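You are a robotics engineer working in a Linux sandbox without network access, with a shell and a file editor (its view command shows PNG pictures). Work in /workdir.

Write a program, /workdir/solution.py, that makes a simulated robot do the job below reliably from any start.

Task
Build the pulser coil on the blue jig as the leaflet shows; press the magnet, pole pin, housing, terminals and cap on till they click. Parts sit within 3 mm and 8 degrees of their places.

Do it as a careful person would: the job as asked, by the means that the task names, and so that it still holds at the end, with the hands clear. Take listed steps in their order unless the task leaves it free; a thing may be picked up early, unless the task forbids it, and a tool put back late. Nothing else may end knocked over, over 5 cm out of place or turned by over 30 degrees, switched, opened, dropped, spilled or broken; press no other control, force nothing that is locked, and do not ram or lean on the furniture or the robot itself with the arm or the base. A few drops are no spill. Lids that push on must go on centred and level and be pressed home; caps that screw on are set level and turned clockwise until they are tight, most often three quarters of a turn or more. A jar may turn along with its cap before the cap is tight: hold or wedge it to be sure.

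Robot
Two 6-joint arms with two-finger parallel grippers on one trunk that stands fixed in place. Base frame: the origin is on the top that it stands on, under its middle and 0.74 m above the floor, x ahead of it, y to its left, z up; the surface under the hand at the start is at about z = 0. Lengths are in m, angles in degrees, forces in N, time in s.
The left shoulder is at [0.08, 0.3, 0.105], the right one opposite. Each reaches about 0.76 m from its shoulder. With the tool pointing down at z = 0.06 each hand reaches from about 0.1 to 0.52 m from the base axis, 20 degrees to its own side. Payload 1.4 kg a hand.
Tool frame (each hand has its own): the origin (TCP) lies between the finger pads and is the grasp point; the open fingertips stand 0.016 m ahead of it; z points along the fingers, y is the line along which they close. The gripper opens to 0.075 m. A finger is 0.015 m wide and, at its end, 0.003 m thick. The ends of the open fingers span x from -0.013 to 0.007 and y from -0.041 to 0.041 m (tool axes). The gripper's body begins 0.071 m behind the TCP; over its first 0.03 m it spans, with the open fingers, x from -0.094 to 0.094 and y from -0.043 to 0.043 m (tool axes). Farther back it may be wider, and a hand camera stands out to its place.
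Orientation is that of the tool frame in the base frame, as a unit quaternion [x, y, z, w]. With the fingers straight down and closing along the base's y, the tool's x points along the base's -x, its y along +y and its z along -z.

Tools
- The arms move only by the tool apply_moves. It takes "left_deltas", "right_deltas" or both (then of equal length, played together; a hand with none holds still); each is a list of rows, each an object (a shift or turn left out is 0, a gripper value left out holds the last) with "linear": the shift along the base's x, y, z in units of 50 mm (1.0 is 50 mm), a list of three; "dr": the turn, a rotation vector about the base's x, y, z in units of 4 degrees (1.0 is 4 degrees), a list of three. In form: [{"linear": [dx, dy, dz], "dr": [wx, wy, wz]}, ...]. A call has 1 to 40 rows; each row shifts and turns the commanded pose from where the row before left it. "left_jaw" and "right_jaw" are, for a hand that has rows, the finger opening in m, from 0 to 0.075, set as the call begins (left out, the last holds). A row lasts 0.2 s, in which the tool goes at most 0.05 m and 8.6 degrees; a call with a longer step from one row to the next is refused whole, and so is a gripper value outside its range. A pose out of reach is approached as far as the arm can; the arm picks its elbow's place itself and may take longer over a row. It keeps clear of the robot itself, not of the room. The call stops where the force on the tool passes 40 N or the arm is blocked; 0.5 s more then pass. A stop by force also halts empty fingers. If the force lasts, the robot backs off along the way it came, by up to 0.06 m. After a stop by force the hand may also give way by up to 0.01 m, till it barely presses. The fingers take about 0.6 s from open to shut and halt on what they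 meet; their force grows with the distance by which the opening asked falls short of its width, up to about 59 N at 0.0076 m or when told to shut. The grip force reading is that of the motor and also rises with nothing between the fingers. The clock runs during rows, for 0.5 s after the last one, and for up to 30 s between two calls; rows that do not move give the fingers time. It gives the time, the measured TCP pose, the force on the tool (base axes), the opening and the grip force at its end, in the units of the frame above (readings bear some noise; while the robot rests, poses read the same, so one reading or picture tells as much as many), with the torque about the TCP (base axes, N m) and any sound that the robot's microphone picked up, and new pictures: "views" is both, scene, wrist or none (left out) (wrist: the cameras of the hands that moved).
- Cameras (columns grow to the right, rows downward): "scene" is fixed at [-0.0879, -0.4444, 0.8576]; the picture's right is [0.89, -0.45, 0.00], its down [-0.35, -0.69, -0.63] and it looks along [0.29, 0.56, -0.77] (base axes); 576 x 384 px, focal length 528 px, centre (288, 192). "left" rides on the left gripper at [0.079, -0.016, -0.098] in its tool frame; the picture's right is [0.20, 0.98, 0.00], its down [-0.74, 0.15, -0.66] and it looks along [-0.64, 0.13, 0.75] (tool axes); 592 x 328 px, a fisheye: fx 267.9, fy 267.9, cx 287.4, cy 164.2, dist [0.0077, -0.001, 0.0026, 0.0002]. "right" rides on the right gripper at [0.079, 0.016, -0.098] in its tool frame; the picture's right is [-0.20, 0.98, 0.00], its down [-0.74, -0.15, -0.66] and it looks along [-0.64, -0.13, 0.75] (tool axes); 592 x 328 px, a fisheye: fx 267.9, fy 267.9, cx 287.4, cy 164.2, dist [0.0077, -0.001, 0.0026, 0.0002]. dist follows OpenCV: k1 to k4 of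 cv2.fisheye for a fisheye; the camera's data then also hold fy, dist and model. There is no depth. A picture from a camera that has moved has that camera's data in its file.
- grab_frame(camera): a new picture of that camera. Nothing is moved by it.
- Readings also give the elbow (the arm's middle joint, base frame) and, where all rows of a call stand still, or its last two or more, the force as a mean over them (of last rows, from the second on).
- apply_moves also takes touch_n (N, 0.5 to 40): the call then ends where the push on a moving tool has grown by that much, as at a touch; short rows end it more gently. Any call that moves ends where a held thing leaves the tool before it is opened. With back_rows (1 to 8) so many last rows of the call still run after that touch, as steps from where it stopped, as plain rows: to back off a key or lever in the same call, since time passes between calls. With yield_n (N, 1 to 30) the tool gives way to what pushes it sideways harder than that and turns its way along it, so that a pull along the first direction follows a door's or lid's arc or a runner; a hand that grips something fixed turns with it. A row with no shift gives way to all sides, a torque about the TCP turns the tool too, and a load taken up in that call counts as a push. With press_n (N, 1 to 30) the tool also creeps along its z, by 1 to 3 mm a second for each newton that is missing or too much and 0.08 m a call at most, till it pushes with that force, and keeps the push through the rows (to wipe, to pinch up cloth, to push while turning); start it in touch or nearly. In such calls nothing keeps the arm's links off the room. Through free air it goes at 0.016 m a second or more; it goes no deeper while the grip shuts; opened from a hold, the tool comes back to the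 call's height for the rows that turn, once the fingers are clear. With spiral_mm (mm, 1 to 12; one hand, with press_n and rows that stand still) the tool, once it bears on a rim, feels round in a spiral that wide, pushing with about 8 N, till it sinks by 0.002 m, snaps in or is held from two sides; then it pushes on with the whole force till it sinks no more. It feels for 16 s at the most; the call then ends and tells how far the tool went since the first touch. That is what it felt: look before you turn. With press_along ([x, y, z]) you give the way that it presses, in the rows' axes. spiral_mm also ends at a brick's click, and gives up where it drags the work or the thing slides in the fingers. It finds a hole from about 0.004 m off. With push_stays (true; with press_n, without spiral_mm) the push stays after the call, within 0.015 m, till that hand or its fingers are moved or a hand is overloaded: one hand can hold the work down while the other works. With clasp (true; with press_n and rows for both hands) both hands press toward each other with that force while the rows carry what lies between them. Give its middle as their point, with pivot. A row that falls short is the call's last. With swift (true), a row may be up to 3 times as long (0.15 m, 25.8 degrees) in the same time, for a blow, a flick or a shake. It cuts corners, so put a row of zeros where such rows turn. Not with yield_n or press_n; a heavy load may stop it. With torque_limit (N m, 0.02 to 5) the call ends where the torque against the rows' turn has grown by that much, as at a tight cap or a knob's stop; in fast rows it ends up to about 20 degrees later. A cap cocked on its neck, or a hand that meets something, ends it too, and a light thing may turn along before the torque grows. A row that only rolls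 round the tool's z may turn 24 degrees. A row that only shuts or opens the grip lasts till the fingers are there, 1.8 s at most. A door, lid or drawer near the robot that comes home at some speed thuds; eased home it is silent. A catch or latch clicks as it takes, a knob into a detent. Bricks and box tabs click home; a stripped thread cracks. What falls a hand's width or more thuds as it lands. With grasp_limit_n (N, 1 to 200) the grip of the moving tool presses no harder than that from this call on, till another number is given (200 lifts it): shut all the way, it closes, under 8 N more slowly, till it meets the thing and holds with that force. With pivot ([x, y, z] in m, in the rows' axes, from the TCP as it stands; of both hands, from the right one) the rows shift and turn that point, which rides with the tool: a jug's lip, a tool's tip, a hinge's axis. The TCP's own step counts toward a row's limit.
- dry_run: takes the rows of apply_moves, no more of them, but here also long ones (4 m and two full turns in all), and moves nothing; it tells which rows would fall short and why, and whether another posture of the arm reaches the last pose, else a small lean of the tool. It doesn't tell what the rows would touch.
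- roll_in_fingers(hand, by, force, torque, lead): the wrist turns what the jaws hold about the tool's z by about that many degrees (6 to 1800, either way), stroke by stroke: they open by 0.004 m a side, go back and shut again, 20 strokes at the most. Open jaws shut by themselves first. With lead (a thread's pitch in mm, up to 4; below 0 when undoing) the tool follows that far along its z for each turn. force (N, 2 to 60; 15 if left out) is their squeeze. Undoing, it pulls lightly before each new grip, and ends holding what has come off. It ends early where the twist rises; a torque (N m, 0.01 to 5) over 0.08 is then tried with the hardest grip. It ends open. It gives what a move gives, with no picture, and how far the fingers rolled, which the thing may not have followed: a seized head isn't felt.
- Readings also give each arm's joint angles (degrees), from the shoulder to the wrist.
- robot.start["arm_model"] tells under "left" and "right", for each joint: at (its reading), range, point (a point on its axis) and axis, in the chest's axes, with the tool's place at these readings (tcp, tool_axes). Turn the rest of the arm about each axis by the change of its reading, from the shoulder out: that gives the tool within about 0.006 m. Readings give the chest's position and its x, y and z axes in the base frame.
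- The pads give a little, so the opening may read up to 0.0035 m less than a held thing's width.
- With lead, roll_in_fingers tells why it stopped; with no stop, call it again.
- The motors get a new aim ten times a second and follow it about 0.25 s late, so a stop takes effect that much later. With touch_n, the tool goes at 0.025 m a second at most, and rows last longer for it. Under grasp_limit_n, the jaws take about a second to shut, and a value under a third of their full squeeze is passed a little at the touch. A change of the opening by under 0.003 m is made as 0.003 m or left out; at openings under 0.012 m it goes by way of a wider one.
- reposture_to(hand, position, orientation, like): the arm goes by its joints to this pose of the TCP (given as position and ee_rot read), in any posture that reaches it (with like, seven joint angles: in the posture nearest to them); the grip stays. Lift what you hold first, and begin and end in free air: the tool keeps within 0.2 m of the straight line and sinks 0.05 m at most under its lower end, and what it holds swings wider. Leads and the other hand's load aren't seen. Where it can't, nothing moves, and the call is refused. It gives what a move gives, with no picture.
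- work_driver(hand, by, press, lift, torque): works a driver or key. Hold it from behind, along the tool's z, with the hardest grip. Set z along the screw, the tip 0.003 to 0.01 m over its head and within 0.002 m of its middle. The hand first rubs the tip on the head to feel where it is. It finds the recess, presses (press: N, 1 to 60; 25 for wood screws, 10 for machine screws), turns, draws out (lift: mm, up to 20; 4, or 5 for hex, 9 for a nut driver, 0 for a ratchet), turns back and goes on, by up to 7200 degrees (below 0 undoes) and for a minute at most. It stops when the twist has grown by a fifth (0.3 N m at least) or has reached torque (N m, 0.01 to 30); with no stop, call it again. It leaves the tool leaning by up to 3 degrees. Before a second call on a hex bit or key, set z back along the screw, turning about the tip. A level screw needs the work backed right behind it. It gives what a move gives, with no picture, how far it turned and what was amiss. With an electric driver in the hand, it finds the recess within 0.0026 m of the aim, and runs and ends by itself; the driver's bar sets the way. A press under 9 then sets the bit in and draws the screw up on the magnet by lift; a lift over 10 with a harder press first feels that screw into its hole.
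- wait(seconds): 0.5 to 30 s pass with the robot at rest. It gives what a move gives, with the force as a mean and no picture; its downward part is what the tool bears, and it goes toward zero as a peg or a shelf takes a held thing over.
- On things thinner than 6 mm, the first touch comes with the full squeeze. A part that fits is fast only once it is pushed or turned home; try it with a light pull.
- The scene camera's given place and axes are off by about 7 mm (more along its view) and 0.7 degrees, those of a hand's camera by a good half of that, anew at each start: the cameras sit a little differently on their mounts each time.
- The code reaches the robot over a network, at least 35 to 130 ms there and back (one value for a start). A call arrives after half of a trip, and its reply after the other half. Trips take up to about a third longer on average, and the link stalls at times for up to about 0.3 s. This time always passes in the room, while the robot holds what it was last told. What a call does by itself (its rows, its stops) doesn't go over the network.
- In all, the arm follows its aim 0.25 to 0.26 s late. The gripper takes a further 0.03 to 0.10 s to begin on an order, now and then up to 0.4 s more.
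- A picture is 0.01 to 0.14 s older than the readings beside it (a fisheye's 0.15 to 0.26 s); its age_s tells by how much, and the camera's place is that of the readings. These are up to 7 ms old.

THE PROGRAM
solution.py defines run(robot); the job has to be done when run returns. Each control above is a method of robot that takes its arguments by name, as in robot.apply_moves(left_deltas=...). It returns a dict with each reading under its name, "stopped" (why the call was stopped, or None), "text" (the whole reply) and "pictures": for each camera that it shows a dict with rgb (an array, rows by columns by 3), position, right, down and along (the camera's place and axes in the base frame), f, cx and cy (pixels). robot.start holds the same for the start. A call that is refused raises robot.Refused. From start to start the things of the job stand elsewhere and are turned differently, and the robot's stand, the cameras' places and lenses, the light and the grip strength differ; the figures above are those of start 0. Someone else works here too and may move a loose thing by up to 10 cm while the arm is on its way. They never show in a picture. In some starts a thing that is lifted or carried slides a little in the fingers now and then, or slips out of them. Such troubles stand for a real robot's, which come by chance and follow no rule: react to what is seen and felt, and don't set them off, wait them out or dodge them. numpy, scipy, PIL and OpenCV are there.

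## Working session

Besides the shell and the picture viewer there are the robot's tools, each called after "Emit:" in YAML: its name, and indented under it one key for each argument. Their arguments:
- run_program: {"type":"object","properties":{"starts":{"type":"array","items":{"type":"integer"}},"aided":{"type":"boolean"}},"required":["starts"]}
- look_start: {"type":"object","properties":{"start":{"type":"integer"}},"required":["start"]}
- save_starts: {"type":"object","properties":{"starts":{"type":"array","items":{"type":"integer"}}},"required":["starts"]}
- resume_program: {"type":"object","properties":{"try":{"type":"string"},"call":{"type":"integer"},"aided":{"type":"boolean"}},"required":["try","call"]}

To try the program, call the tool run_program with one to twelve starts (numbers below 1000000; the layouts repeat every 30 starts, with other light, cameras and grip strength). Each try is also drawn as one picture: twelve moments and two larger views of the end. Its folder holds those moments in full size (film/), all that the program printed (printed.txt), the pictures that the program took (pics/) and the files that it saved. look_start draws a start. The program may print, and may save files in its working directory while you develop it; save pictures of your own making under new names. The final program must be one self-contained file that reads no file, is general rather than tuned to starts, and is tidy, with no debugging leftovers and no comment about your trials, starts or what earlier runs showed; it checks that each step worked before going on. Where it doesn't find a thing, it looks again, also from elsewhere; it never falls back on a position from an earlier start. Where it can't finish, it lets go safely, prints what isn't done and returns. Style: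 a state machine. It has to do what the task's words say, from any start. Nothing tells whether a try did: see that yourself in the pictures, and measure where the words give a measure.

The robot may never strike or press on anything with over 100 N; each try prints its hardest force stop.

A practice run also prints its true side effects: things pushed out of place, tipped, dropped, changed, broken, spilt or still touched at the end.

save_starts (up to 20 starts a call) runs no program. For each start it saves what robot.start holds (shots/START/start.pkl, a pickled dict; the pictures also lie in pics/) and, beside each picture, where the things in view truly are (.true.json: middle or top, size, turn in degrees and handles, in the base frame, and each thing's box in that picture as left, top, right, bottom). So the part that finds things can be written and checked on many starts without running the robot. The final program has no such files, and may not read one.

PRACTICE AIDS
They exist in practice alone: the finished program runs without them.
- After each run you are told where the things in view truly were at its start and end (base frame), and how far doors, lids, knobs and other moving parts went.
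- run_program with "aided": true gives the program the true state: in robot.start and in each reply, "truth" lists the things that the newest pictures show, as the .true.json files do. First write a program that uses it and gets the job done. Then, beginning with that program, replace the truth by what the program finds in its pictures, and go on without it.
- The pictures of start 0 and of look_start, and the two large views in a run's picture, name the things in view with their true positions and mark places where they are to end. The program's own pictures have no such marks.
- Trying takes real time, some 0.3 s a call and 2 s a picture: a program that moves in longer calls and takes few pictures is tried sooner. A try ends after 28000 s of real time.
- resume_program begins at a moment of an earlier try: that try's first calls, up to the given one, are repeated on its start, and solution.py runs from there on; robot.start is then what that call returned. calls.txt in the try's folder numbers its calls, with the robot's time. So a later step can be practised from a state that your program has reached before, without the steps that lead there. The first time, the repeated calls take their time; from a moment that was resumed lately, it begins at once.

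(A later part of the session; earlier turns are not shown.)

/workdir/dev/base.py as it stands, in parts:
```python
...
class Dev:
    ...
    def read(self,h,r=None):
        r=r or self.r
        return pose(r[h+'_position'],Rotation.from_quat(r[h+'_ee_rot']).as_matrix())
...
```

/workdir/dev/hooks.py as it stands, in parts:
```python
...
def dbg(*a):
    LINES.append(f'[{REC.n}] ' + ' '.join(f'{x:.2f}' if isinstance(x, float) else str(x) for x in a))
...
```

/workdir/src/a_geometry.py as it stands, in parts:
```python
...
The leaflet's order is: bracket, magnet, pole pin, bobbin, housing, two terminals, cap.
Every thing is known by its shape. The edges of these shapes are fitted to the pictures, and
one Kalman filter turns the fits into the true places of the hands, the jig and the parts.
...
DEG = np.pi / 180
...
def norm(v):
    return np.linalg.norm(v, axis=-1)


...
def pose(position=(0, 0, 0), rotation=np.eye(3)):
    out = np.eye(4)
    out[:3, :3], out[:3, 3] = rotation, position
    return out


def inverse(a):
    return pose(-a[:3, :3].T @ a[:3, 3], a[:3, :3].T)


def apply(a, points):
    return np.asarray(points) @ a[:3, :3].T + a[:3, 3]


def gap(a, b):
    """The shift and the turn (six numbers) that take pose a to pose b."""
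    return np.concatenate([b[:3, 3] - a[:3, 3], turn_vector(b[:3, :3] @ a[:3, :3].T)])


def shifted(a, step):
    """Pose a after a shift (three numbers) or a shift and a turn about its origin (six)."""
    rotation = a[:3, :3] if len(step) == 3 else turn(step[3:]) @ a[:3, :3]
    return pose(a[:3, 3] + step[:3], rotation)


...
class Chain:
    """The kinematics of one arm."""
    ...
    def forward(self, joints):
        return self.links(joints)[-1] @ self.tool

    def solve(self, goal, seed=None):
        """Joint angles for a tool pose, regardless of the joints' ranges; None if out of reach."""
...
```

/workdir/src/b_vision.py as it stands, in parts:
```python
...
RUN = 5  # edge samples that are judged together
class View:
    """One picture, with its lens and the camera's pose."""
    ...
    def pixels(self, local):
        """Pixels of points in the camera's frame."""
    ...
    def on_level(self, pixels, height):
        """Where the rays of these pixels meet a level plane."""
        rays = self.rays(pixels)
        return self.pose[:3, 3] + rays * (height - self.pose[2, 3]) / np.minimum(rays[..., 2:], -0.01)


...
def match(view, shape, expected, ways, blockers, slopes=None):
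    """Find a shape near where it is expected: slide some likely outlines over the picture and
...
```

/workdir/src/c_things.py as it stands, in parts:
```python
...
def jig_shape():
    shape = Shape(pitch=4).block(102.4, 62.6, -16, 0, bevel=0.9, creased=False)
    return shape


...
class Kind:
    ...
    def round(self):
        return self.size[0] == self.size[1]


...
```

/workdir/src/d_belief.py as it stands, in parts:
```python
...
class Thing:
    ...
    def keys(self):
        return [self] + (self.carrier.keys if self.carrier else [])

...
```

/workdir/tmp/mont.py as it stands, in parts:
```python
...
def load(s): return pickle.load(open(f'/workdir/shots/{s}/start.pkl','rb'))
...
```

```bash
cd /workdir
cut -c1-200 runs/007_start22/dbg.txt | grep  "see jig\|see fingers" | head -40; echo; cut -c1-200 runs/007_start24/dbg.txt | grep -v "see fingers" | sed -n 10,62p
cat > dev/show.py <<'E'
import sys, pickle, numpy as np, cv2
run = sys.argv[1]; ns = [int(a) for a in sys.argv[2].split(',')]
half = int(sys.argv[3]) if len(sys.argv) > 3 else 110
log = pickle.load(open(f'runs/{run}/log.pkl', 'rb')); shots = pickle.load(open(sys.argv[4] if len(sys.argv) > 4 else f'runs/{run}/shots.pkl', 'rb'))
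size = 640 if len(ns) <= 2 else 500 if len(ns) <= 6 else 380
tiles = []
for n in ns:
    ss = [s for s in shots if s[1] == n]
    pic = list(log[n][2]['pictures'].values())[0]['rgb']
    main = [s for s in ss if s[3] not in ('jig', 'fingers')] or ss
    c = main[0][6].reshape(-1, 2).mean(0) if main and half < 160 else np.array(pic.shape[1::-1]) / 2
    z = size / 2 / half
    M = np.array([[1 / z, 0, c[0] - half], [0, 1 / z, c[1] - half]])
    o = cv2.warpAffine(np.asarray(pic, np.uint8), M, (size, size), flags=cv2.INTER_CUBIC | cv2.WARP_INVERSE_MAP)[..., ::-1].copy()
    for k, s in enumerate(ss):
        col = [(0, 255, 0), (0, 255, 255), (255, 0, 255), (255, 255, 0)][k % 4] if s[4] else (0, 0, 255)
        for p in s[6][:, ::2].reshape(-1, 2):
            q = ((p - c + half) * z).round().astype(int)
            if 0 <= q.min() and q.max() < size: o[q[1], q[0]] = col
    o = np.ascontiguousarray(o[::-1, ::-1]); cv2.putText(o, str(n), (5, 18), 0, .6, (255, 255, 255), 2); tiles.append(o)
w = 2 if len(ns) in (2, 4) else 1 if len(ns) == 1 else 3 if len(ns) <= 6 else 4
while len(tiles) % w: tiles.append(0 * tiles[0])
cv2.imwrite('tmp/o.png', np.vstack([np.hstack(tiles[i:i + w]) for i in range(0, len(tiles), w)]))
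E
python3 dev/show.py 007_start22 30,44,55,71,91,181 120
```

```text
[2]   r see fingers ok sc 0.88 sh 1.00 su 2 [-1.7 -2.2  2.4 -0.1  0.  -0.1] 
[2]   r see jig ok sc 0.80 sh 0.90 su 4 [-7.7 10.2  5.   2.9  0.3 -1.2] 
[4]   r see fingers ok sc 0.78 sh 1.00 su 1 [-0.   0.  -0.1 -0.1 -0.  -0. ] 
[4]   r see jig ok sc 0.76 sh 1.00 su 11 [-1.7 -1.3 -4.8 -0.8  0.3 -0. ] 
[6]   r see fingers ok sc 0.75 sh 1.00 su 1 [ 0.1 -0.  -0.   0.   0.   0.1] 
[6]   r see jig ok sc 0.75 sh 1.00 su 3 [-0.   2.1  2.1  0.4 -0.6 -0.1] 
[8]   r see fingers ok sc 0.82 sh 1.00 su 0 [-0.  0.  0. -0.  0.  0.] 
[8]   r see jig ok sc 0.83 sh 0.68 su 1 [ 1.6 -0.7 -0.6  0.2 -0.4 -0.3] 
[10]   r see fingers ok sc 0.69 sh 1.00 su 1 [ 0.  -0.1 -0.  -0.   0.1  0. ] 
[10]   r see jig ok sc 0.67 sh 0.74 su 5 [-0.9  0.3  2.1 -0.2  0.5  0.6] 
[13]   l see fingers ok sc 0.88 sh 1.00 su 11 [ 5.  -6.8 -5.6 -0.2 -0.1 -0.1] 
[13]   l see jig ok sc 0.81 sh 1.00 su 9 [  3.1 -16.5   0.4  -4.9   0.2   2.5] 
[15]   l see fingers ok sc 0.74 sh 1.00 su 1 [-0.1  0.1  0.  -0.  -0.1 -0. ] 
[15]   l see jig ok sc 0.70 sh 1.00 su 16 [-5.3  4.6  0.9  1.7  0.4  0.5] 
[17]   l see fingers ok sc 0.83 sh 1.00 su 0 [-0.1  0.   0.1  0.1  0.   0. ] 
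[17]   l see jig ok sc 0.78 sh 1.00 su 22 [-2.9 -0.8  5.9 -0.8 -1.2  0.4] 
[19]   l see fingers ok sc 0.80 sh 1.00 su 1 [-0.  -0.1 -0.  -0.2  0.  -0. ] 
[19]   l see jig ok sc 0.79 sh 0.77 su 3 [ 0.1  1.3  0.2  0.3  0.3 -0.6] 
[21]   l see fingers ok sc 0.88 sh 1.00 su 0 [-0. -0.  0. -0.  0. -0.] 
[21]   l see jig ok sc 0.81 sh 0.75 su 4 [-1.8 -0.6  0.9 -0.5 -0.6  0. ] 
[35]   r see jig ok sc 0.69 sh 0.72 su 5 [ 0.1  1.4  2.5  0.3 -0.   0.1] 
[37]   r see jig ok sc 0.65 sh 0.72 su 1 [ 0.1  0.2  0.3  0.   0.  -0.1] 
[44]   r see jig ok sc 0.65 sh 0.70 su 1 [ 0.3 -0.5  0.1  0.1  0.1 -0. ] 
[55]   r see jig ok sc 0.70 sh 0.69 su 1 [ 0.1  0.4 -0.3  0.2 -0.1 -0. ] 
[59]   r see jig ok sc 0.59 sh 0.83 su 9 [ 0.4 -0.3 -1.5 -0.4  0.   0.1] 
[82]   l see jig ok sc 0.76 sh 0.82 su 15 [-0.8 -2.1  4.9 -1.2  0.4 -0.3] 
[84]   l see jig ok sc 0.79 sh 0.81 su 3 [ 0.7 -1.5 -0.3 -0.2  0.3 -0.1] 
[91]   l see jig ok sc 0.78 sh 0.81 su 4 [ 1.9  0.   0.3 -0.1  0.1  0. ] 
[98]   l see jig ok sc 0.79 sh 0.81 su 2 [ 0.  -0.9  0.2 -0.1  0.3 -0.1] 
[105]   l see jig ok sc 0.80 sh 0.82 su 3 [-1.  -1.2  0.1  0.1  0.2 -0.3] 
[144]   l see jig ok sc 0.69 sh 0.80 su 31 [-0.6  3.5 -3.8  0.3  0.7 -0. ] 
[148]   l see jig ok sc 0.73 sh 0.82 su 33 [ 0.1 -0.   3.9  0.   0.  -0.2] 
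[165]   l see jig ok sc 0.77 sh 0.88 su 6 [-0.3 -0.5  2.8 -0.7  0.2 -0.2] 
[167]   l see jig ok sc 0.80 sh 0.84 su 3 [ 1.1  0.1  0.6 -0.5  0.1  0.1] 
[174]   l see jig ok sc 0.78 sh 0.84 su 1 [ 0.3 -0.7  0.1 -0.3  0.2 -0.1] 
[181]   l see jig ok sc 0.78 sh 0.84 su 2 [-0.7 -0.8  0.2 -0.3  0.3 -0.1] 
[188]   l see jig ok sc 0.77 sh 0.84 su 2 [ 0.8 -0.4  0.1 -0.2  0.1  0.1] 
[224]   l see jig ok sc 0.74 sh 0.84 su 44 [-0.2 -1.5 -4.8  0.   0.8  0. ] 
[228]   l see jig ok sc 0.71 sh 0.88 su 50 [ 1.6  0.3  4.8 -0.  -0.3 -0. ] 

[19]   l see jig ok sc 0.79 sh 0.78 su 5 [ 3.4 -0.3 -0.5 -0.3 -0.1 -0.5] 
[21]   l see jig ok sc 0.78 sh 0.82 su 10 [-0.8  1.6 -2.5 -1.1 -0.2  0.3] 
[21] offsets [-0.87  0.4   0.13  2.5  -0.27  1.58] mount [ 2.24  3.48 -3.53  0.04  0.25  0.45] jig [332.57   8.52  16.01] 89.96
[22] ===== bracket left 0
[24]   l see bracket ok sc 0.64 sh 1.00 su 6 [-9.3 -0.5 -1.6  0.2 -0.5 -0.7]  at [271.8 142.4  14.9] tilt 0.1 true [279. 143.  15.] 0
[26]   l see bracket ok sc 0.65 sh 1.00 su 1 [-0.5 -0.4 -0.2 -0.2 -0.2  0.1]  at [271.5 142.3  14.9] tilt 0.1 true [279. 143.  15.] 0
[30]   l see bracket ok sc 0.63 sh 1.00 su 3 [ 0.9  0.9  0.2 -0.2  0.1  0.2]  at [271.8 142.6  14.9] tilt 0.1 true [279. 143.  15.] 0
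[32] grasp err [ 0.32  0.01 -0.37  0.01  0.04  0.04] [-0.9 -0.1  0.4]
[33] gripped 28.20 34.3
[35]   l see bracket ok sc 0.60 sh 0.90 su 2 [ 0.7  0.3  0.3  0.4 -0.3 -0.7]  at [271.  144.2  32.5] tilt 0.4 true [278. 144.  32.] 0
[37]   l see bracket ok sc 0.54 sh 0.90 su 3 [-0.1 -0.1  0.1  0.2  0.2  0.2]  at [334.5   9.3  45. ] tilt 0.1 true [340.  10.  45.] 1
[37]   l see jig ok sc 0.81 sh 0.70 su 5 [ 1.6 -1.8  0.5 -1.1  0.2 -0.2] 
[37] hover off [-0.5  2.1 22.5  0.8 -0.2  0.6] F [ 1.3 -1.1  0.5] lag [-1.5 -0.4 -2.4  0.2  0.1 -0.2] w 28.20
[39]   l see bracket ok sc 0.52 sh 0.90 su 2 [-0.   0.   0.2 -0.   0.   0.2]  at [334.1   7.7  32.9] tilt 0.3 true [341.   8.  34.] 1
[39]   l see jig ok sc 0.81 sh 0.68 su 2 [ 0.3 -0.4 -0.1 -0.6  0.2  0.1] 
[39] near off [ 0.4 -0.4 10.9  0.3 -0.4  0.1] F [-0.1  0.   0.1] lag [-0.3  0.2 -0.8  0.   0.2 -0.1] w 28.20
[46]   l see bracket ok sc 0.52 sh 0.90 su 1 [-0.   0.1  0.2  0.1  0.1  0.1]  at [333.6   8.6  30.7] tilt 0.1 true [340.   7.  32.] 0
[46]   l see jig ok sc 0.79 sh 0.69 su 3 [ 0.9  0.9  0.2 -0.3  0.2  0.2] 
[46] near off [-0.7 -0.7  8.5  0.2 -0.2 -0.3] F [ 0.3 -0.8  0.5] lag [-0.7  0.2  3.8 -0.2  0.  -0. ] w 28.20
[53]   l see bracket ok sc 0.51 sh 0.90 su 0 [-0. -0.  0.  0. -0.  0.]  at [333.8   9.   31.4] tilt 0.1 true [341.   9.  33.] 0
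[53]   l see jig ok sc 0.81 sh 0.68 su 1 [ 0.4 -0.3  0.2 -0.3  0.1  0.1] 
[53] near off [ 0.   0.8  9.2  0.1 -0.1  0.1] F [ 0.8 -0.9 -0.4] lag [-0.3 -0.2  2.1 -0.2  0.1 -0.3] w 28.20
[60]   l see bracket ok sc 0.52 sh 0.90 su 1 [-0.   0.   0.1 -0.1  0.   0.1]  at [334.3   7.6  32.3] tilt 0.3 true [342.   7.  34.] 1
[60]   l see jig ok sc 0.81 sh 0.68 su 1 [ 0.  -0.1 -0.1 -0.3  0.1 -0. ] 
[60] near off [ 0.9 -0.8 10.3 -0.  -0.2 -0.1] F [ 0.2  0.3 -1.6] lag [-0.4 -0.4  0.8 -0.2  0.1  0. ] w 28.20
[61] down off [ 0.6 -0.9  9.9 -0.  -0.2 -0.1] F [-0.4 -0.4  0.3] lag [-0.6  0.2  0.2 -0.2  0.1  0. ] w 28.20
[62] down off [ 0.3 -0.1  8.   0.  -0.1 -0.1] F [-0.1 -0.6  0.7] lag [-0.6 -0.1  1.1 -0.3  0.   0. ] w 28.20
[63] down off [-0.1  0.3  7.3  0.2 -0.1 -0.1] F [-0.5 -1.   0.5] lag [-0.4 -0.4  0.8 -0.5  0.   0. ] w 28.20
[64] down off [-0.2  0.1  7.2  0.2 -0.1 -0.1] F [ 1.4 -0.2  0.3] lag [-0.2 -0.4 -0.1 -0.5  0.   0. ] w 28.20
[65] down off [-0.5  0.6  6.   0.1  0.  -0.1] F [ 0.2 -0.2  0.6] lag [ 0.2 -0.9  0.2 -0.5 -0.1  0. ] w 28.20
[66] down off [-0.4  0.6  6.   0.1  0.  -0.1] F [0.2 1.4 0.2] lag [ 0.4 -1.3 -0.8 -0.5 -0.1  0. ] w 28.20
[67] down off [-0.4  0.7  5.8  0.1  0.  -0.1] F [ 0.6 -0.5  0.5] lag [ 0.7 -1.7 -1.6 -0.5 -0.1  0. ] w 28.20
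[68] down off [-0.6  0.9  5.   0.1  0.  -0.1] F [1. 0. 0.] lag [ 1.1 -2.4 -1.8 -0.5 -0.1  0. ] w 28.20
[69] down off [-0.8  0.7  4.5  0.2  0.1 -0.1] F [-0.2  0.5 -0.1] lag [ 1.3 -2.1 -2.3 -0.6 -0.2  0. ] w 28.20
[70] down off [-0.8  0.5  3.2  0.1  0.  -0.1] F [-0.5 -1.1  0.4] lag [ 1.4 -2.  -2.  -0.5 -0.1  0. ] w 28.20
[71] down off [-0.6  0.4  1.9  0.2  0.1 -0.1] F [-0.9 -0.6 -0.1] lag [ 1.2 -1.8 -1.7 -0.6 -0.2  0. ] w 28.20
[72] down off [-0.3  0.5  0.4  0.1  0.  -0.1] F [ 0.2 -0.9 -0.5] lag [ 0.9 -2.  -1.2 -0.5 -0.1  0. ] w 28.20
[73] down off [-0.4  0.5 -0.1  0.1  0.  -0.1] F [-0.8  0.1  0. ] lag [ 1.  -2.  -1.7 -0.5 -0.1  0. ] w 28.20
[74] down off [-0.3  0.6 -1.1  0.1  0.  -0.1] F [ 1.1 -0.1  0.7] lag [ 0.9 -2.1 -1.7 -0.5 -0.1  0. ] w 28.20
[75] down off [-0.4  0.6 -1.7  0.1  0.  -0.1] F [-0.6  0.4  2. ] lag [ 1.  -2.1 -2.1 -0.5 -0.1  0. ] w 28.20
[76] down off [-0.2  0.5 -1.6  0.1  0.  -0.1] F [ 0.7 -0.3  1.5] lag [ 0.9 -2.  -3.2 -0.5 -0.1  0. ] w 28.20
[77] down off [-0.3  0.5 -1.7  0.1  0.  -0.1] F [-0.4 -0.3  2.3] lag [ 1.  -2.  -4.1 -0.5 -0.1  0. ] w 28.20
[78] down off [-0.7  0.2 -1.9  0.1  0.  -0.1] F [-0.2 -0.5  3.2] lag [ 1.4 -1.6 -4.9 -0.5 -0.1  0. ] w 28.20
[79] down off [-0.4  0.4 -1.9  0.1  0.  -0.1] F [ 0.6 -2.   4.3] lag [ 1.1 -1.8 -5.9 -0.5 -0.1  0. ] w 28.20
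[80] down off [ 0.4  1.1 -2.3  0.2 -0.1  0.1] F [ 0.  -1.9  7.4] lag [ 0.3 -2.5 -8.5 -0.6 -0.  -0.1] w 28.20
[81]   l see bracket ok sc 0.50 sh 0.72 su 3 [ 0.  -0.3 -0.3 -0.1  0.   0.1]  at [333.7   9.6  19.7] tilt 0.2 true [340.  10.  22.] 0
[81]   l see jig ok sc 0.76 sh 0.69 su 9 [ 0.2 -0.3  1.6 -0.5  0.1  0.2] 
[81] end off [ 0.2  1.4 -3.7  0.5 -0.2 -0. ] F [ 0.  -1.9  7.4] lag [ 0.3 -2.5 -8.5 -0.6 -0.  -0.1] w 28.20
[82] eased off [-0.7  1.8 -2.7  0.6 -0.2 -0.2] F [0.  0.3 0. ] lag [ 1.1 -0.9 -2.6 -0.2  0.1  0.1] w 28.20
[85]   l see bracket ok sc 0.51 sh 0.87 su 6 [-0.7  2.2 -2.1  0.7  0.4  0.1]  at [333.2   8.8  21.1] tilt 0.6 true [340.  10.  22.] 0
[85]   l see jig ok sc 0.72 sh 0.74 su 0 [ 0.3 -0.4 -0.1 -0.   0.  -0.1] 
[85]   l see bracket ok sc 0.51 sh 0.92 su 1 [ 0.  -0.1 -0.3  0.4 -0.   0.1]  at [333.2   8.9  21. ] tilt 0.8 true [340.  10.  22.] 0
[85] ===== magnet left 0
```

View /workdir/tmp/o.png

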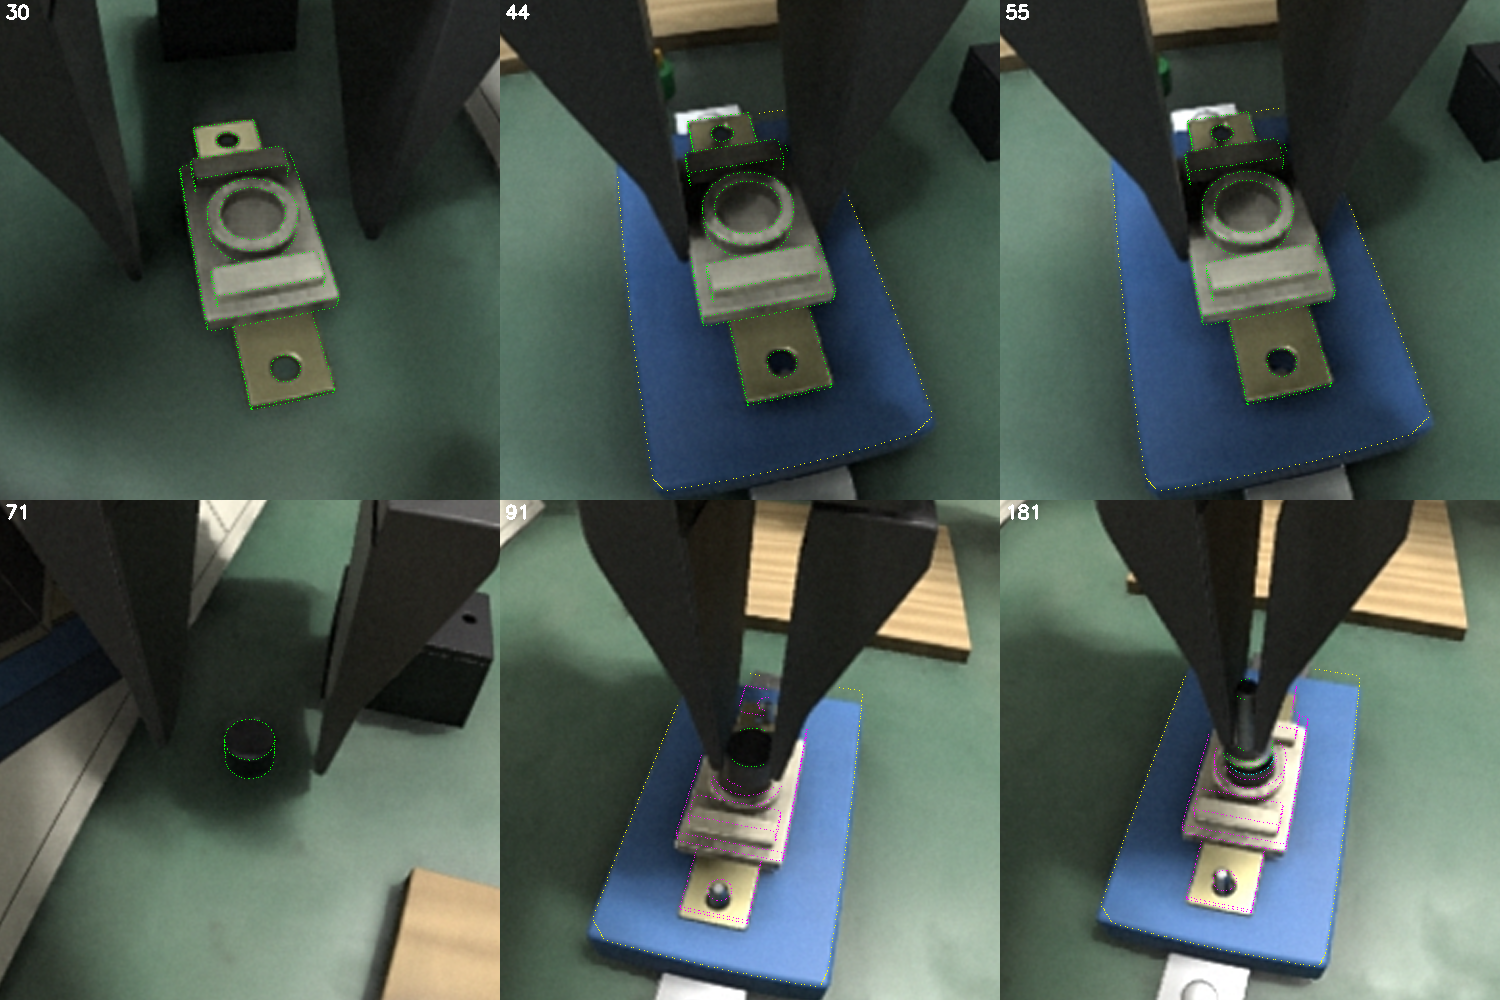

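```bash
cd /workdir; cat > tmp/k.py <<'E'
import pickle,re
exec(open('src/a_geometry.py').read())
np.set_printoptions(precision=2,suppress=True,linewidth=160)
for run,hand in (('007_start22','left'),('007_start24','left')):
    log=pickle.load(open(f'runs/{run}/log.pkl','rb'))
    ch=Chain(log[0][2]['arm_model'][hand],np.array(log[0][2]['chest position']))
    D=[];T=[]
    for l in open(f'runs/{run}/dbg.txt'):
        m=re.match(r'\[(\d+)\] down .*lag \[(.*?)\]',l)
        if not m or int(m[1])<86: continue
        r=log[int(m[1])][2]; lag=np.array(m[2].split(),float)/np.r_[[1e3]*3,[57.3]*3]
        rd=pose(r[hand+'_position'],Rotation.from_quat(r[hand+'_ee_rot']).as_matrix())
        q=ch.solve(rd); qa=ch.solve(shifted(rd,lag),q)
        J=np.array([gap(rd,ch.forward(q+e*1e-5))*1e5 for e in np.eye(6)])
        W=np.r_[r[hand+'_ft_force'],r[hand+'_wrist_torque']]
        D.append(qa-q);T.append(-J@W)
        if int(m[1])%12==0: print(m[1],W,(qa-q)/DEG,-J@W)
    D=np.array(D);T=np.array(T)
    print([ (np.polyfit(D[:,j],T[:,j],1).round(2), (T[:,j]-np.polyval(np.polyfit(D[:,j],T[:,j],1),D[:,j])).std().round(2)) for j in range(6)])
print(log[60][2]['text'] if log[60][0]!='grab_frame' else log[61][2]['text'])
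E
python3 tmp/k.py; grep -n "heard" runs/007_start24/dbg.txt; grep -A3 -B4 "heard" runs/007_start24/dbg.txt | cut -c1-150; cat dev/ut.py; cat dev/e2.py
```

```text
108 [-0.6   0.5   0.    0.02 -0.02 -0.04] [ 0.09  0.04  0.08  0.02 -0.03 -0.  ] [-0.14 -0.04 -0.2  -0.19  0.02  0.02]
120 [-0.9   1.3   2.2   0.12 -0.01 -0.02] [ 0.09  0.52  0.22 -0.28  0.02 -0.11] [-0.05  0.68  0.01 -0.49 -0.07 -0.01]
132 [-0.4   0.4  15.    0.08  0.16  0.  ] [-0.09  3.28  2.42 -3.84 -0.2  -0.16] [-0.05  5.71  3.48 -0.24 -0.03 -0.02]
192 [ 0.7  -0.3   1.2   0.03  0.   -0.02] [-0.06  0.62 -0.49  0.28 -0.11 -0.05] [ 0.16  0.47  0.42  0.11 -0.1   0.05]
204 [ 0.1  -0.8   9.2   0.07  0.03  0.04] [-0.06  2.06  1.87 -2.49 -0.09 -0.15] [-0.1   3.58  2.37  0.04 -0.07 -0.03]
216 [-2.4   0.2  22.4   0.18  0.12 -0.03] [-0.16  5.68  3.75 -6.18 -0.21 -0.24] [-0.82  8.53  5.03 -0.55  0.06 -0.05]
[(array([83.48, -0.07]), np.float64(0.25)), (array([82.11,  0.4 ]), np.float64(0.53)), (array([67.75,  0.51]), np.float64(0.51)), (array([7.13, 0.19]), np.float64(0.24)), (array([ 2.59, -0.03]), np.float64(0.09)), (array([9.73, 0.02]), np.float64(0.04))]
120 [-0.9   1.5   0.5   0.03  0.04 -0.01] [-0.05  0.32  0.42 -0.46 -0.02  0.15] [ 0.14  0.05 -0.4  -0.48 -0.05 -0.04]
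132 [ 0.9  -1.6  10.3   0.05  0.1   0.  ] [-0.04  1.54  2.5  -3.2  -0.06  0.27] [-0.17  4.01  2.87  0.24 -0.14  0.06]
144 [-1.6   0.   22.9   0.14  0.28 -0.03] [-0.23  5.13  4.07 -6.38 -0.29 -0.1 ] [-0.51  8.59  5.08 -0.58 -0.23  0.01]
[(array([95.53, -0.15]), np.float64(0.29)), (array([82.02,  0.67]), np.float64(0.77)), (array([84.74, -0.55]), np.float64(0.38)), (array([6.85, 0.21]), np.float64(0.26)), (array([19.06, -0.04]), np.float64(0.09)), (array([11.08, -0.02]), np.float64(0.04))]
clock: 71.1
left_position: [0.3399, -0.0036, 0.0458]
left_ee_rot: [0.72, 0.693, -0.011, 0.035]
left_ft_force: [-0.4, -0.4, 0.3]
left_wrist_torque: [-0.01, 0.02, 0.01]
left_gripper_width: 0.0282
left_gripper_force: 34.3
left_joint angles: [51.0, 36.6, 0.0, 73.7, 65.6, 89.1, -41.1]
left_elbow: [0.1719, 0.162, 0.3171]
right_position: [0.3083, -0.2936, 0.1344]
right_ee_rot: [-0.004, 1.0, 0.006, 0.017]
right_ft_force: [0.6, -0.1, 1.0]
right_wrist_torque: [0.0, 0.02, 0.02]
right_gripper_width: 0.075
right_gripper_force: 0.1
right_joint angles: [0.9, 2.7, 0.0, 99.5, 76.0, 89.3, 0.4]
right_elbow: [0.092, -0.2991, 0.369]
left joints allow a turn about the tool's z of: [70.0, -160.0]
chest position: [-0.0001, -0.0001, 0.105]
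chest axes: [[1.0, 0.0, 0.0], [0.0, 1.0, 0.0], [0.0, 0.0, 1.0]]
import sys,glob,json
exec(open('/workdir/dev/base.py').read()); exec(open('/workdir/dev/cam.py').read())
def crop(im,c,half,zoom,flip=True,gamma=1.0):
    M=np.array([[1/zoom,0,c[0]-half],[0,1/zoom,c[1]-half]])
    o=cv2.warpAffine(im,M,(int(2*half*zoom),)*2,flags=cv2.INTER_CUBIC|cv2.WARP_INVERSE_MAP)[...,::-1]
    if gamma!=1: o=(255*(o/255.)**gamma).astype(np.uint8)
    return np.ascontiguousarray(o[::-1,::-1] if flip else o)
def sheet(ims,cols,path='/workdir/tmp/a.png'):
    ims=list(ims)
    while len(ims)%cols: ims.append(np.zeros_like(ims[0]))
    cv2.imwrite(path,np.vstack([np.hstack(ims[i:i+cols]) for i in range(0,len(ims),cols)]))
def loadlog(p): return pickle.load(open(f'/workdir/runs/{p}/log.pkl','rb'))
exec(open('/workdir/dev/fit.py').read())
def run(robot):
    d=Dev(robot)
    T={t['name']:t for t in robot.start['truth']}
    try:
      for h,s in (('right',1),('left',-1)):
        home=d.cmd[h]
        d.go(h,tool_pose([0.3,-s*0.25,0.12],0))
        for n in ['coil bracket','wound bobbin','round magnet','pole pin','coil housing','green terminal','red pole cap']:
            if n not in T: continue
            c=np.array(T[n]['centre'])
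            if (c[1]<0.04)!=(h=='right'): continue
            az=np.degrees(np.arctan2(c[1]+s*.3,c[0]-.06))
            for dh,ln,z,ahead in ((0,0,.06,.03),(35,25,.055,0.02),(-35,25,.055,0.02)):
                hd=az+dh
                p=c+ahead*np.array([np.cos(np.radians(hd)),np.sin(np.radians(hd)),0]);p[2]=z
                d.go(h,tool_pose(p,hd,ln),'wrist',tag=n,hold=1)
        for j in (0.075,0.045,0.02,0.0):
            d.go(h,tool_pose([0.25,-s*0.15,0.1],s*40),'wrist',tag='jaw',jaw=j,hold=6)
        d.go(h,tool_pose([0.3,-s*0.25,0.12],0))
        d.go(h,home)
    finally: d.save()
```

```bash
cd /workdir; cat > dev/u2.py <<'E'
import pickle,glob,json,sys
for _f in sorted(glob.glob('/workdir/src/*.py')): exec(compile(open(_f).read(),_f,'exec'))
np.set_printoptions(precision=2,suppress=True,linewidth=170)
def crop(im,c,half,zoom,flip=True,gamma=1.0):
    M=np.array([[1/zoom,0,c[0]-half],[0,1/zoom,c[1]-half]])
    o=cv2.warpAffine(np.asarray(im).astype(np.uint8),M,(int(round(2*half*zoom)),)*2,flags=cv2.INTER_CUBIC|cv2.WARP_INVERSE_MAP)[...,::-1]
    if gamma!=1: o=(255*(o/255.)**gamma).astype(np.uint8)
    return np.ascontiguousarray(o[::-1,::-1] if flip else o)
def sheet(ims,cols,path='/workdir/tmp/a.png'):
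    ims=list(ims)
    while len(ims)%cols: ims.append(np.zeros_like(ims[0]))
    cv2.imwrite(path,np.vstack([np.hstack(ims[i:i+cols]) for i in range(0,len(ims),cols)]))
def loadlog(p): return pickle.load(open(f'/workdir/runs/{p}/log.pkl','rb'))
E
cat > tmp/t.py <<'E'
exec(open('/workdir/dev/u2.py').read())
ims=[]
for run in ('006_start14','006_start21','006_start25'):
    log=loadlog(run); print(type(log), (log[1].keys() if isinstance(log[1],dict) else [type(x) for x in log[1]]) if isinstance(log,list) else log.keys())
    for e in log:
        r=[x for x in (e.values() if isinstance(e,dict) and 'pictures' not in e else [e] if isinstance(e,dict) else e) if isinstance(x,dict) and 'pictures' in x]
        if not r: continue
        for h,p in r[0]['pictures'].items():
            if h=='scene': continue
            v=View(p); L=np.log(cv2.GaussianBlur(v.rgb,(0,0),1)+8); g=(L[...,1]-(L[...,0]+L[...,2])/2>.42).astype(np.uint8)
            n,lab,st,ce=cv2.connectedComponentsWithStats(g)
            for k in range(1,n):
                if 300<st[k,4]<2000: ims.append((st[k,4],crop(v.rgb,ce[k],40,3,gamma=.7)))
print(len(ims)); sheet([i for a,i in sorted(ims,key=lambda t:-t[0])[:18]],6)
E
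python3 tmp/t.py
```

```text
<class 'list'> dict_keys(['tag', 'cmd', 'r'])
<class 'list'> dict_keys(['tag', 'cmd', 'r'])
<class 'list'> dict_keys(['tag', 'cmd', 'r'])
64
```

View /workdir/tmp/a.png

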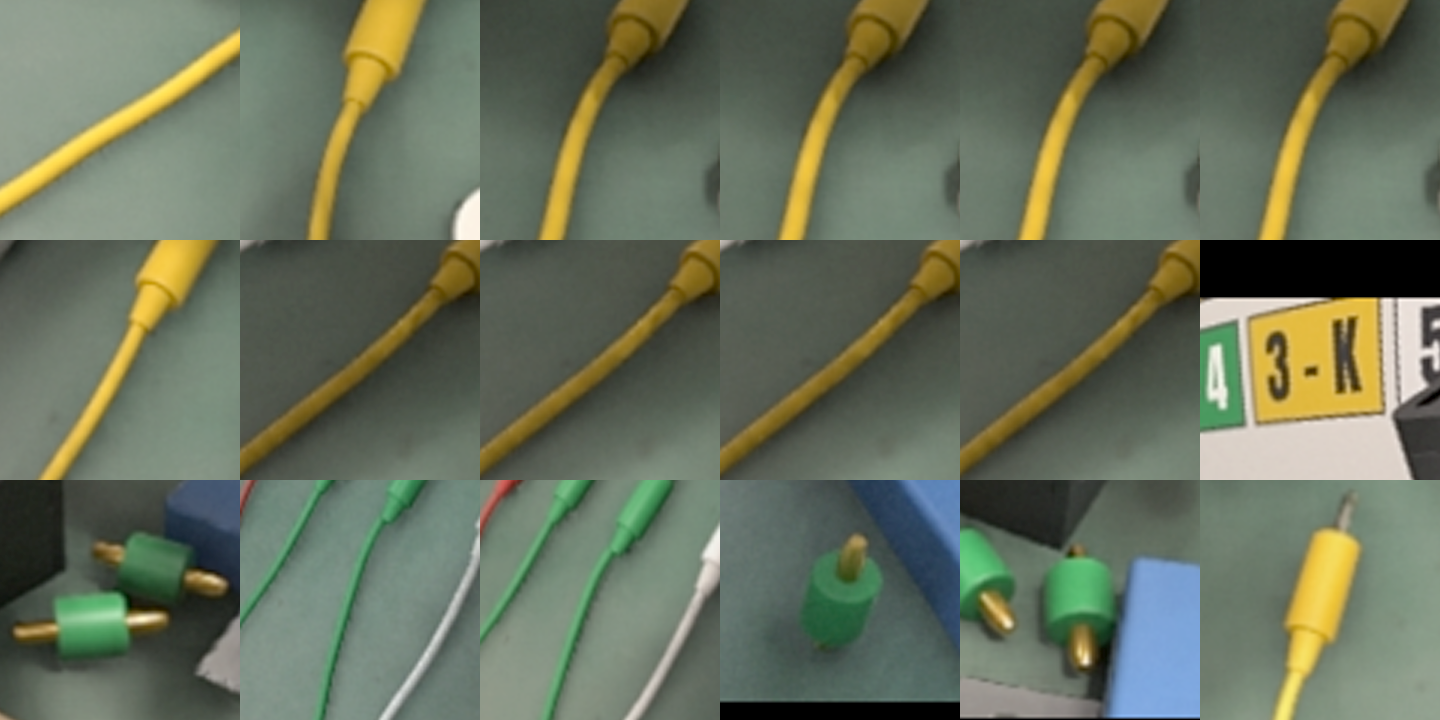

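```bash
cd /workdir; cat > tmp/t.py <<'E'
exec(open('/workdir/dev/u2.py').read())
ims=[]
for run in ('006_start14','006_start21','006_start25'):
    log=loadlog(run)
    for e in log:
        if e['tag']!='green terminal' and not (run=='006_start14' and e['tag']=='coil housing'): continue
        for h,p in e['r']['pictures'].items():
            v=View(p); L=np.log(cv2.GaussianBlur(v.rgb,(0,0),1)+8); g=((L[...,1]-L[...,0]>.45)&(L[...,1]-L[...,2]>.15)).astype(np.uint8)
            n,lab,st,ce=cv2.connectedComponentsWithStats(g)
            for k in range(1,n):
                if 250<st[k,4]<2000: ims.append((st[k,4],crop(v.rgb,ce[k],31,6,gamma=.8)))
    print([t for t in log[0]['r']['truth'] if 'terminal' in t['name']])
print(len(ims)); sheet([i for a,i in sorted(ims,key=lambda t:-t[0])[:12]],4)
E
python3 tmp/t.py
```

```text
[{'name': 'green terminal', 'centre': [0.368, 0.068, 0.005], 'size': [0.011, 0.011, 0.025], 'yaw': 103.0, 'tilt': 91, 'foot_top_z': [-0.003, 0.013]}, {'name': 'green terminal', 'centre': [0.37, 0.086, 0.005], 'size': [0.011, 0.011, 0.025], 'yaw': 131.0, 'tilt': 91, 'foot_top_z': [-0.002, 0.013]}]
[{'name': 'green terminal', 'centre': [0.365, -0.265, 0.013], 'size': [0.011, 0.011, 0.025], 'yaw': -106.0, 'tilt': 0, 'foot_top_z': [0.0, 0.025]}, {'name': 'green terminal', 'centre': [0.287, -0.006, 0.013], 'size': [0.011, 0.011, 0.025], 'yaw': 175.0, 'tilt': 0, 'foot_top_z': [0.0, 0.025]}]
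[{'name': 'green terminal', 'centre': [0.127, -0.185, 0.013], 'size': [0.011, 0.011, 0.025], 'yaw': 81.0, 'tilt': 0, 'foot_top_z': [0.0, 0.025]}, {'name': 'green terminal', 'centre': [0.352, -0.115, 0.013], 'size': [0.011, 0.011, 0.025], 'yaw': -44.0, 'tilt': 0, 'foot_top_z': [0.0, 0.025]}]
11
```

View /workdir/tmp/a.png

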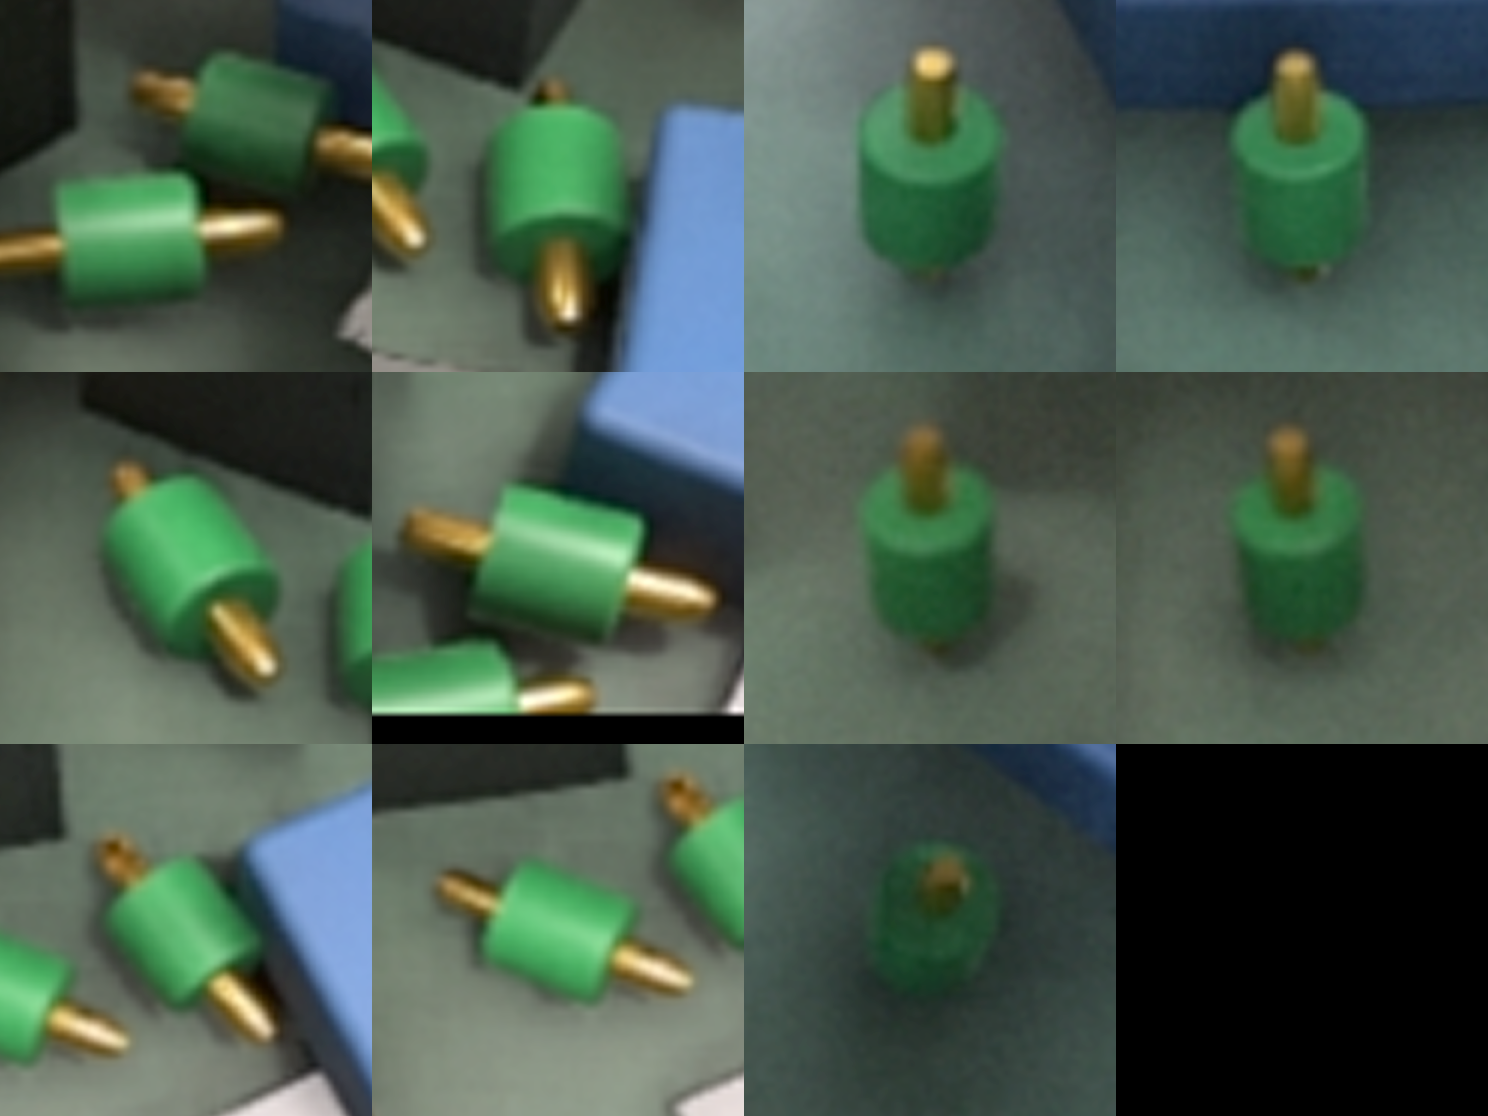

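```bash
cd /workdir
cat > tmp/j1.py <<'E'
exec(open('/workdir/dev/u2.py').read())
J=jig_shape()
for run,jc in (('007_start22',(.29,-.04)),('007_start24',(.34,.01))):
    log=loadlog(run); s=log[0][2]; hand='left'
    ch=Chain(s['arm_model'][hand],np.array(s['chest position']))
    rd=lambda r: pose(r[hand+'_position'],Rotation.from_quat(r[hand+'_ee_rot']).as_matrix())
    aim=rd(s); last=s; prev=None
    for n,(name,kw,r) in enumerate(log):
        if name=='apply_moves':
            for d in kw.get(hand+'_deltas',[]): aim=shifted(aim,np.r_[np.array(d['linear'])*.05,np.array(d['dr'])*4*DEG])
            last=r
        if name=='grab_frame' and hand in r['pictures']:
            v=View(r['pictures'][hand]); q=ch.solve(rd(last)); qa=ch.solve(aim)
            g=cv2.cvtColor(v.rgb.astype(np.uint8),cv2.COLOR_RGB2GRAY)
            cur=(n,v,q,qa,g)
            if prev and norm(v.pose[:3,3]-prev[1].pose[:3,3])<.02 and norm(rd(last)[:2,3]-jc)<.03 and abs(last[hand+'_ft_force'][2])<3:
                # track corners away from the gripper, solve the camera's shift
                m=np.zeros_like(g); m[10:-10,30:-30]=255; m[110:,170:430]=0; m[200:,60:540]=0
                if run=='007_start24' and n<90: m[:,210:370]=0
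                p0=cv2.goodFeaturesToTrack(cv2.GaussianBlur(prev[4],(0,0),1),60,.03,6,mask=m)
                p1,st,_=cv2.calcOpticalFlowPyrLK(prev[4],g,p0,None,winSize=(15,15)); p0=p0[st[:,0]>0,0];p1=p1[st[:,0]>0,0]
                P=prev[1].on_level(p0,0.008); ok=norm(P-v.pose[:3,3])<.3; P=P[ok];p1=p1[ok]
                from scipy.optimize import least_squares
                mount=inverse(ch.forward(q))@v.pose
                f=lambda x:np.r_[(v.pixels(apply(inverse(ch.forward(q+x*DEG)@mount),P))-p1).ravel(),x/[1,.2,.2,.5,.5,.5]*.3]
                x=least_squares(f,np.zeros(6),loss='soft_l1',f_scale=.3).x
                print(run[-2:],prev[0],n,len(P),'dcmd',(qa-prev[3])[0]/DEG*1.0.__round__(2).__abs__() .__float__().__mul__(1) if 0 else round((qa-prev[3])[0]/DEG,2),'dread',round((q-prev[2])[0]/DEG,2),'dtrue',round((q-prev[2])[0]/DEG+x[0],2),'lag',round((qa-q)[0]/DEG,2),'others',x[1:], 'pic-vs-read',(mount[:3,3]*1e3).round(1))
            prev=cur
E
python3 tmp/j1.py
```

```text
22 82 84 31 dcmd -0.31 dread -0.1 dtrue -0.25 lag -0.02 others [ 0.13 -0.3   0.11 -0.37 -0.01] pic-vs-read [ 77.  -17.  -97.3]
22 84 91 38 dcmd -0.28 dread -0.21 dtrue -0.04 lag -0.09 others [ 0.06  0.05 -0.06 -0.14  0.07] pic-vs-read [ 77.  -16.9 -97.6]
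22 91 98 40 dcmd -0.1 dread -0.3 dtrue -0.4 lag 0.11 others [ 0.03 -0.07  0.09  0.09  0.  ] pic-vs-read [ 77.1 -17.4 -97.3]
22 98 105 39 dcmd 0.05 dread 0.28 dtrue 0.13 lag -0.12 others [-0.07  0.05 -0.    0.06  0.04] pic-vs-read [ 77.2 -16.9 -97.5]
22 165 167 36 dcmd -0.43 dread -0.28 dtrue -0.03 lag -0.28 others [ 0.18 -0.13 -0.1  -0.1   0.08] pic-vs-read [ 77.6 -16.7 -97.4]
22 167 174 32 dcmd -0.39 dread -0.6 dtrue -0.61 lag -0.07 others [ 0.16 -0.04  0.07  0.12  0.11] pic-vs-read [ 77.1 -17.1 -97.6]
22 174 181 31 dcmd 0.14 dread 0.18 dtrue -0.05 lag -0.12 others [-0.05  0.01 -0.02 -0.07 -0.05] pic-vs-read [ 76.9 -16.7 -97.7]
22 181 188 30 dcmd 0.05 dread -0.1 dtrue -0.01 lag 0.04 others [-0.03  0.1  -0.07  0.02 -0.03] pic-vs-read [ 77.  -16.7 -97.6]
24 37 39 22 dcmd -0.32 dread -0.08 dtrue -0.15 lag -0.01 others [ 0.48 -0.36 -0.13 -0.   -0.28] pic-vs-read [ 78.5 -15.4 -98.9]
24 39 46 22 dcmd -0.17 dread -0.18 dtrue 0.0 lag -0.01 others [ 0.08 -0.08 -0.02 -0.04 -0.02] pic-vs-read [ 78.6 -15.1 -98.6]
24 46 53 26 dcmd -0.37 dread -0.37 dtrue 0.11 lag -0.01 others [ 0.22 -0.12  0.25  0.65  0.65] pic-vs-read [ 78.8 -15.  -98.6]
24 53 60 27 dcmd 0.02 dread 0.03 dtrue -0.19 lag -0.02 others [-0.15  0.09 -0.05 -0.26 -0.3 ] pic-vs-read [ 78.6 -15.3 -98.5]
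24 98 100 39 dcmd -0.83 dread -0.46 dtrue -0.26 lag -0.11 others [ 0.38 -0.25  0.11  0.14  0.  ] pic-vs-read [ 78.2 -15.7 -98.3]
24 100 107 38 dcmd -0.46 dread -0.55 dtrue -0.52 lag -0.01 others [ 0.03  0.13 -0.07  0.06  0.03] pic-vs-read [ 78.5 -14.9 -98.6]
24 107 114 38 dcmd -0.13 dread -0.08 dtrue -0.11 lag -0.07 others [-0.01 -0.08 -0.05 -0.06 -0.04] pic-vs-read [ 78.9 -15.2 -98.5]
```

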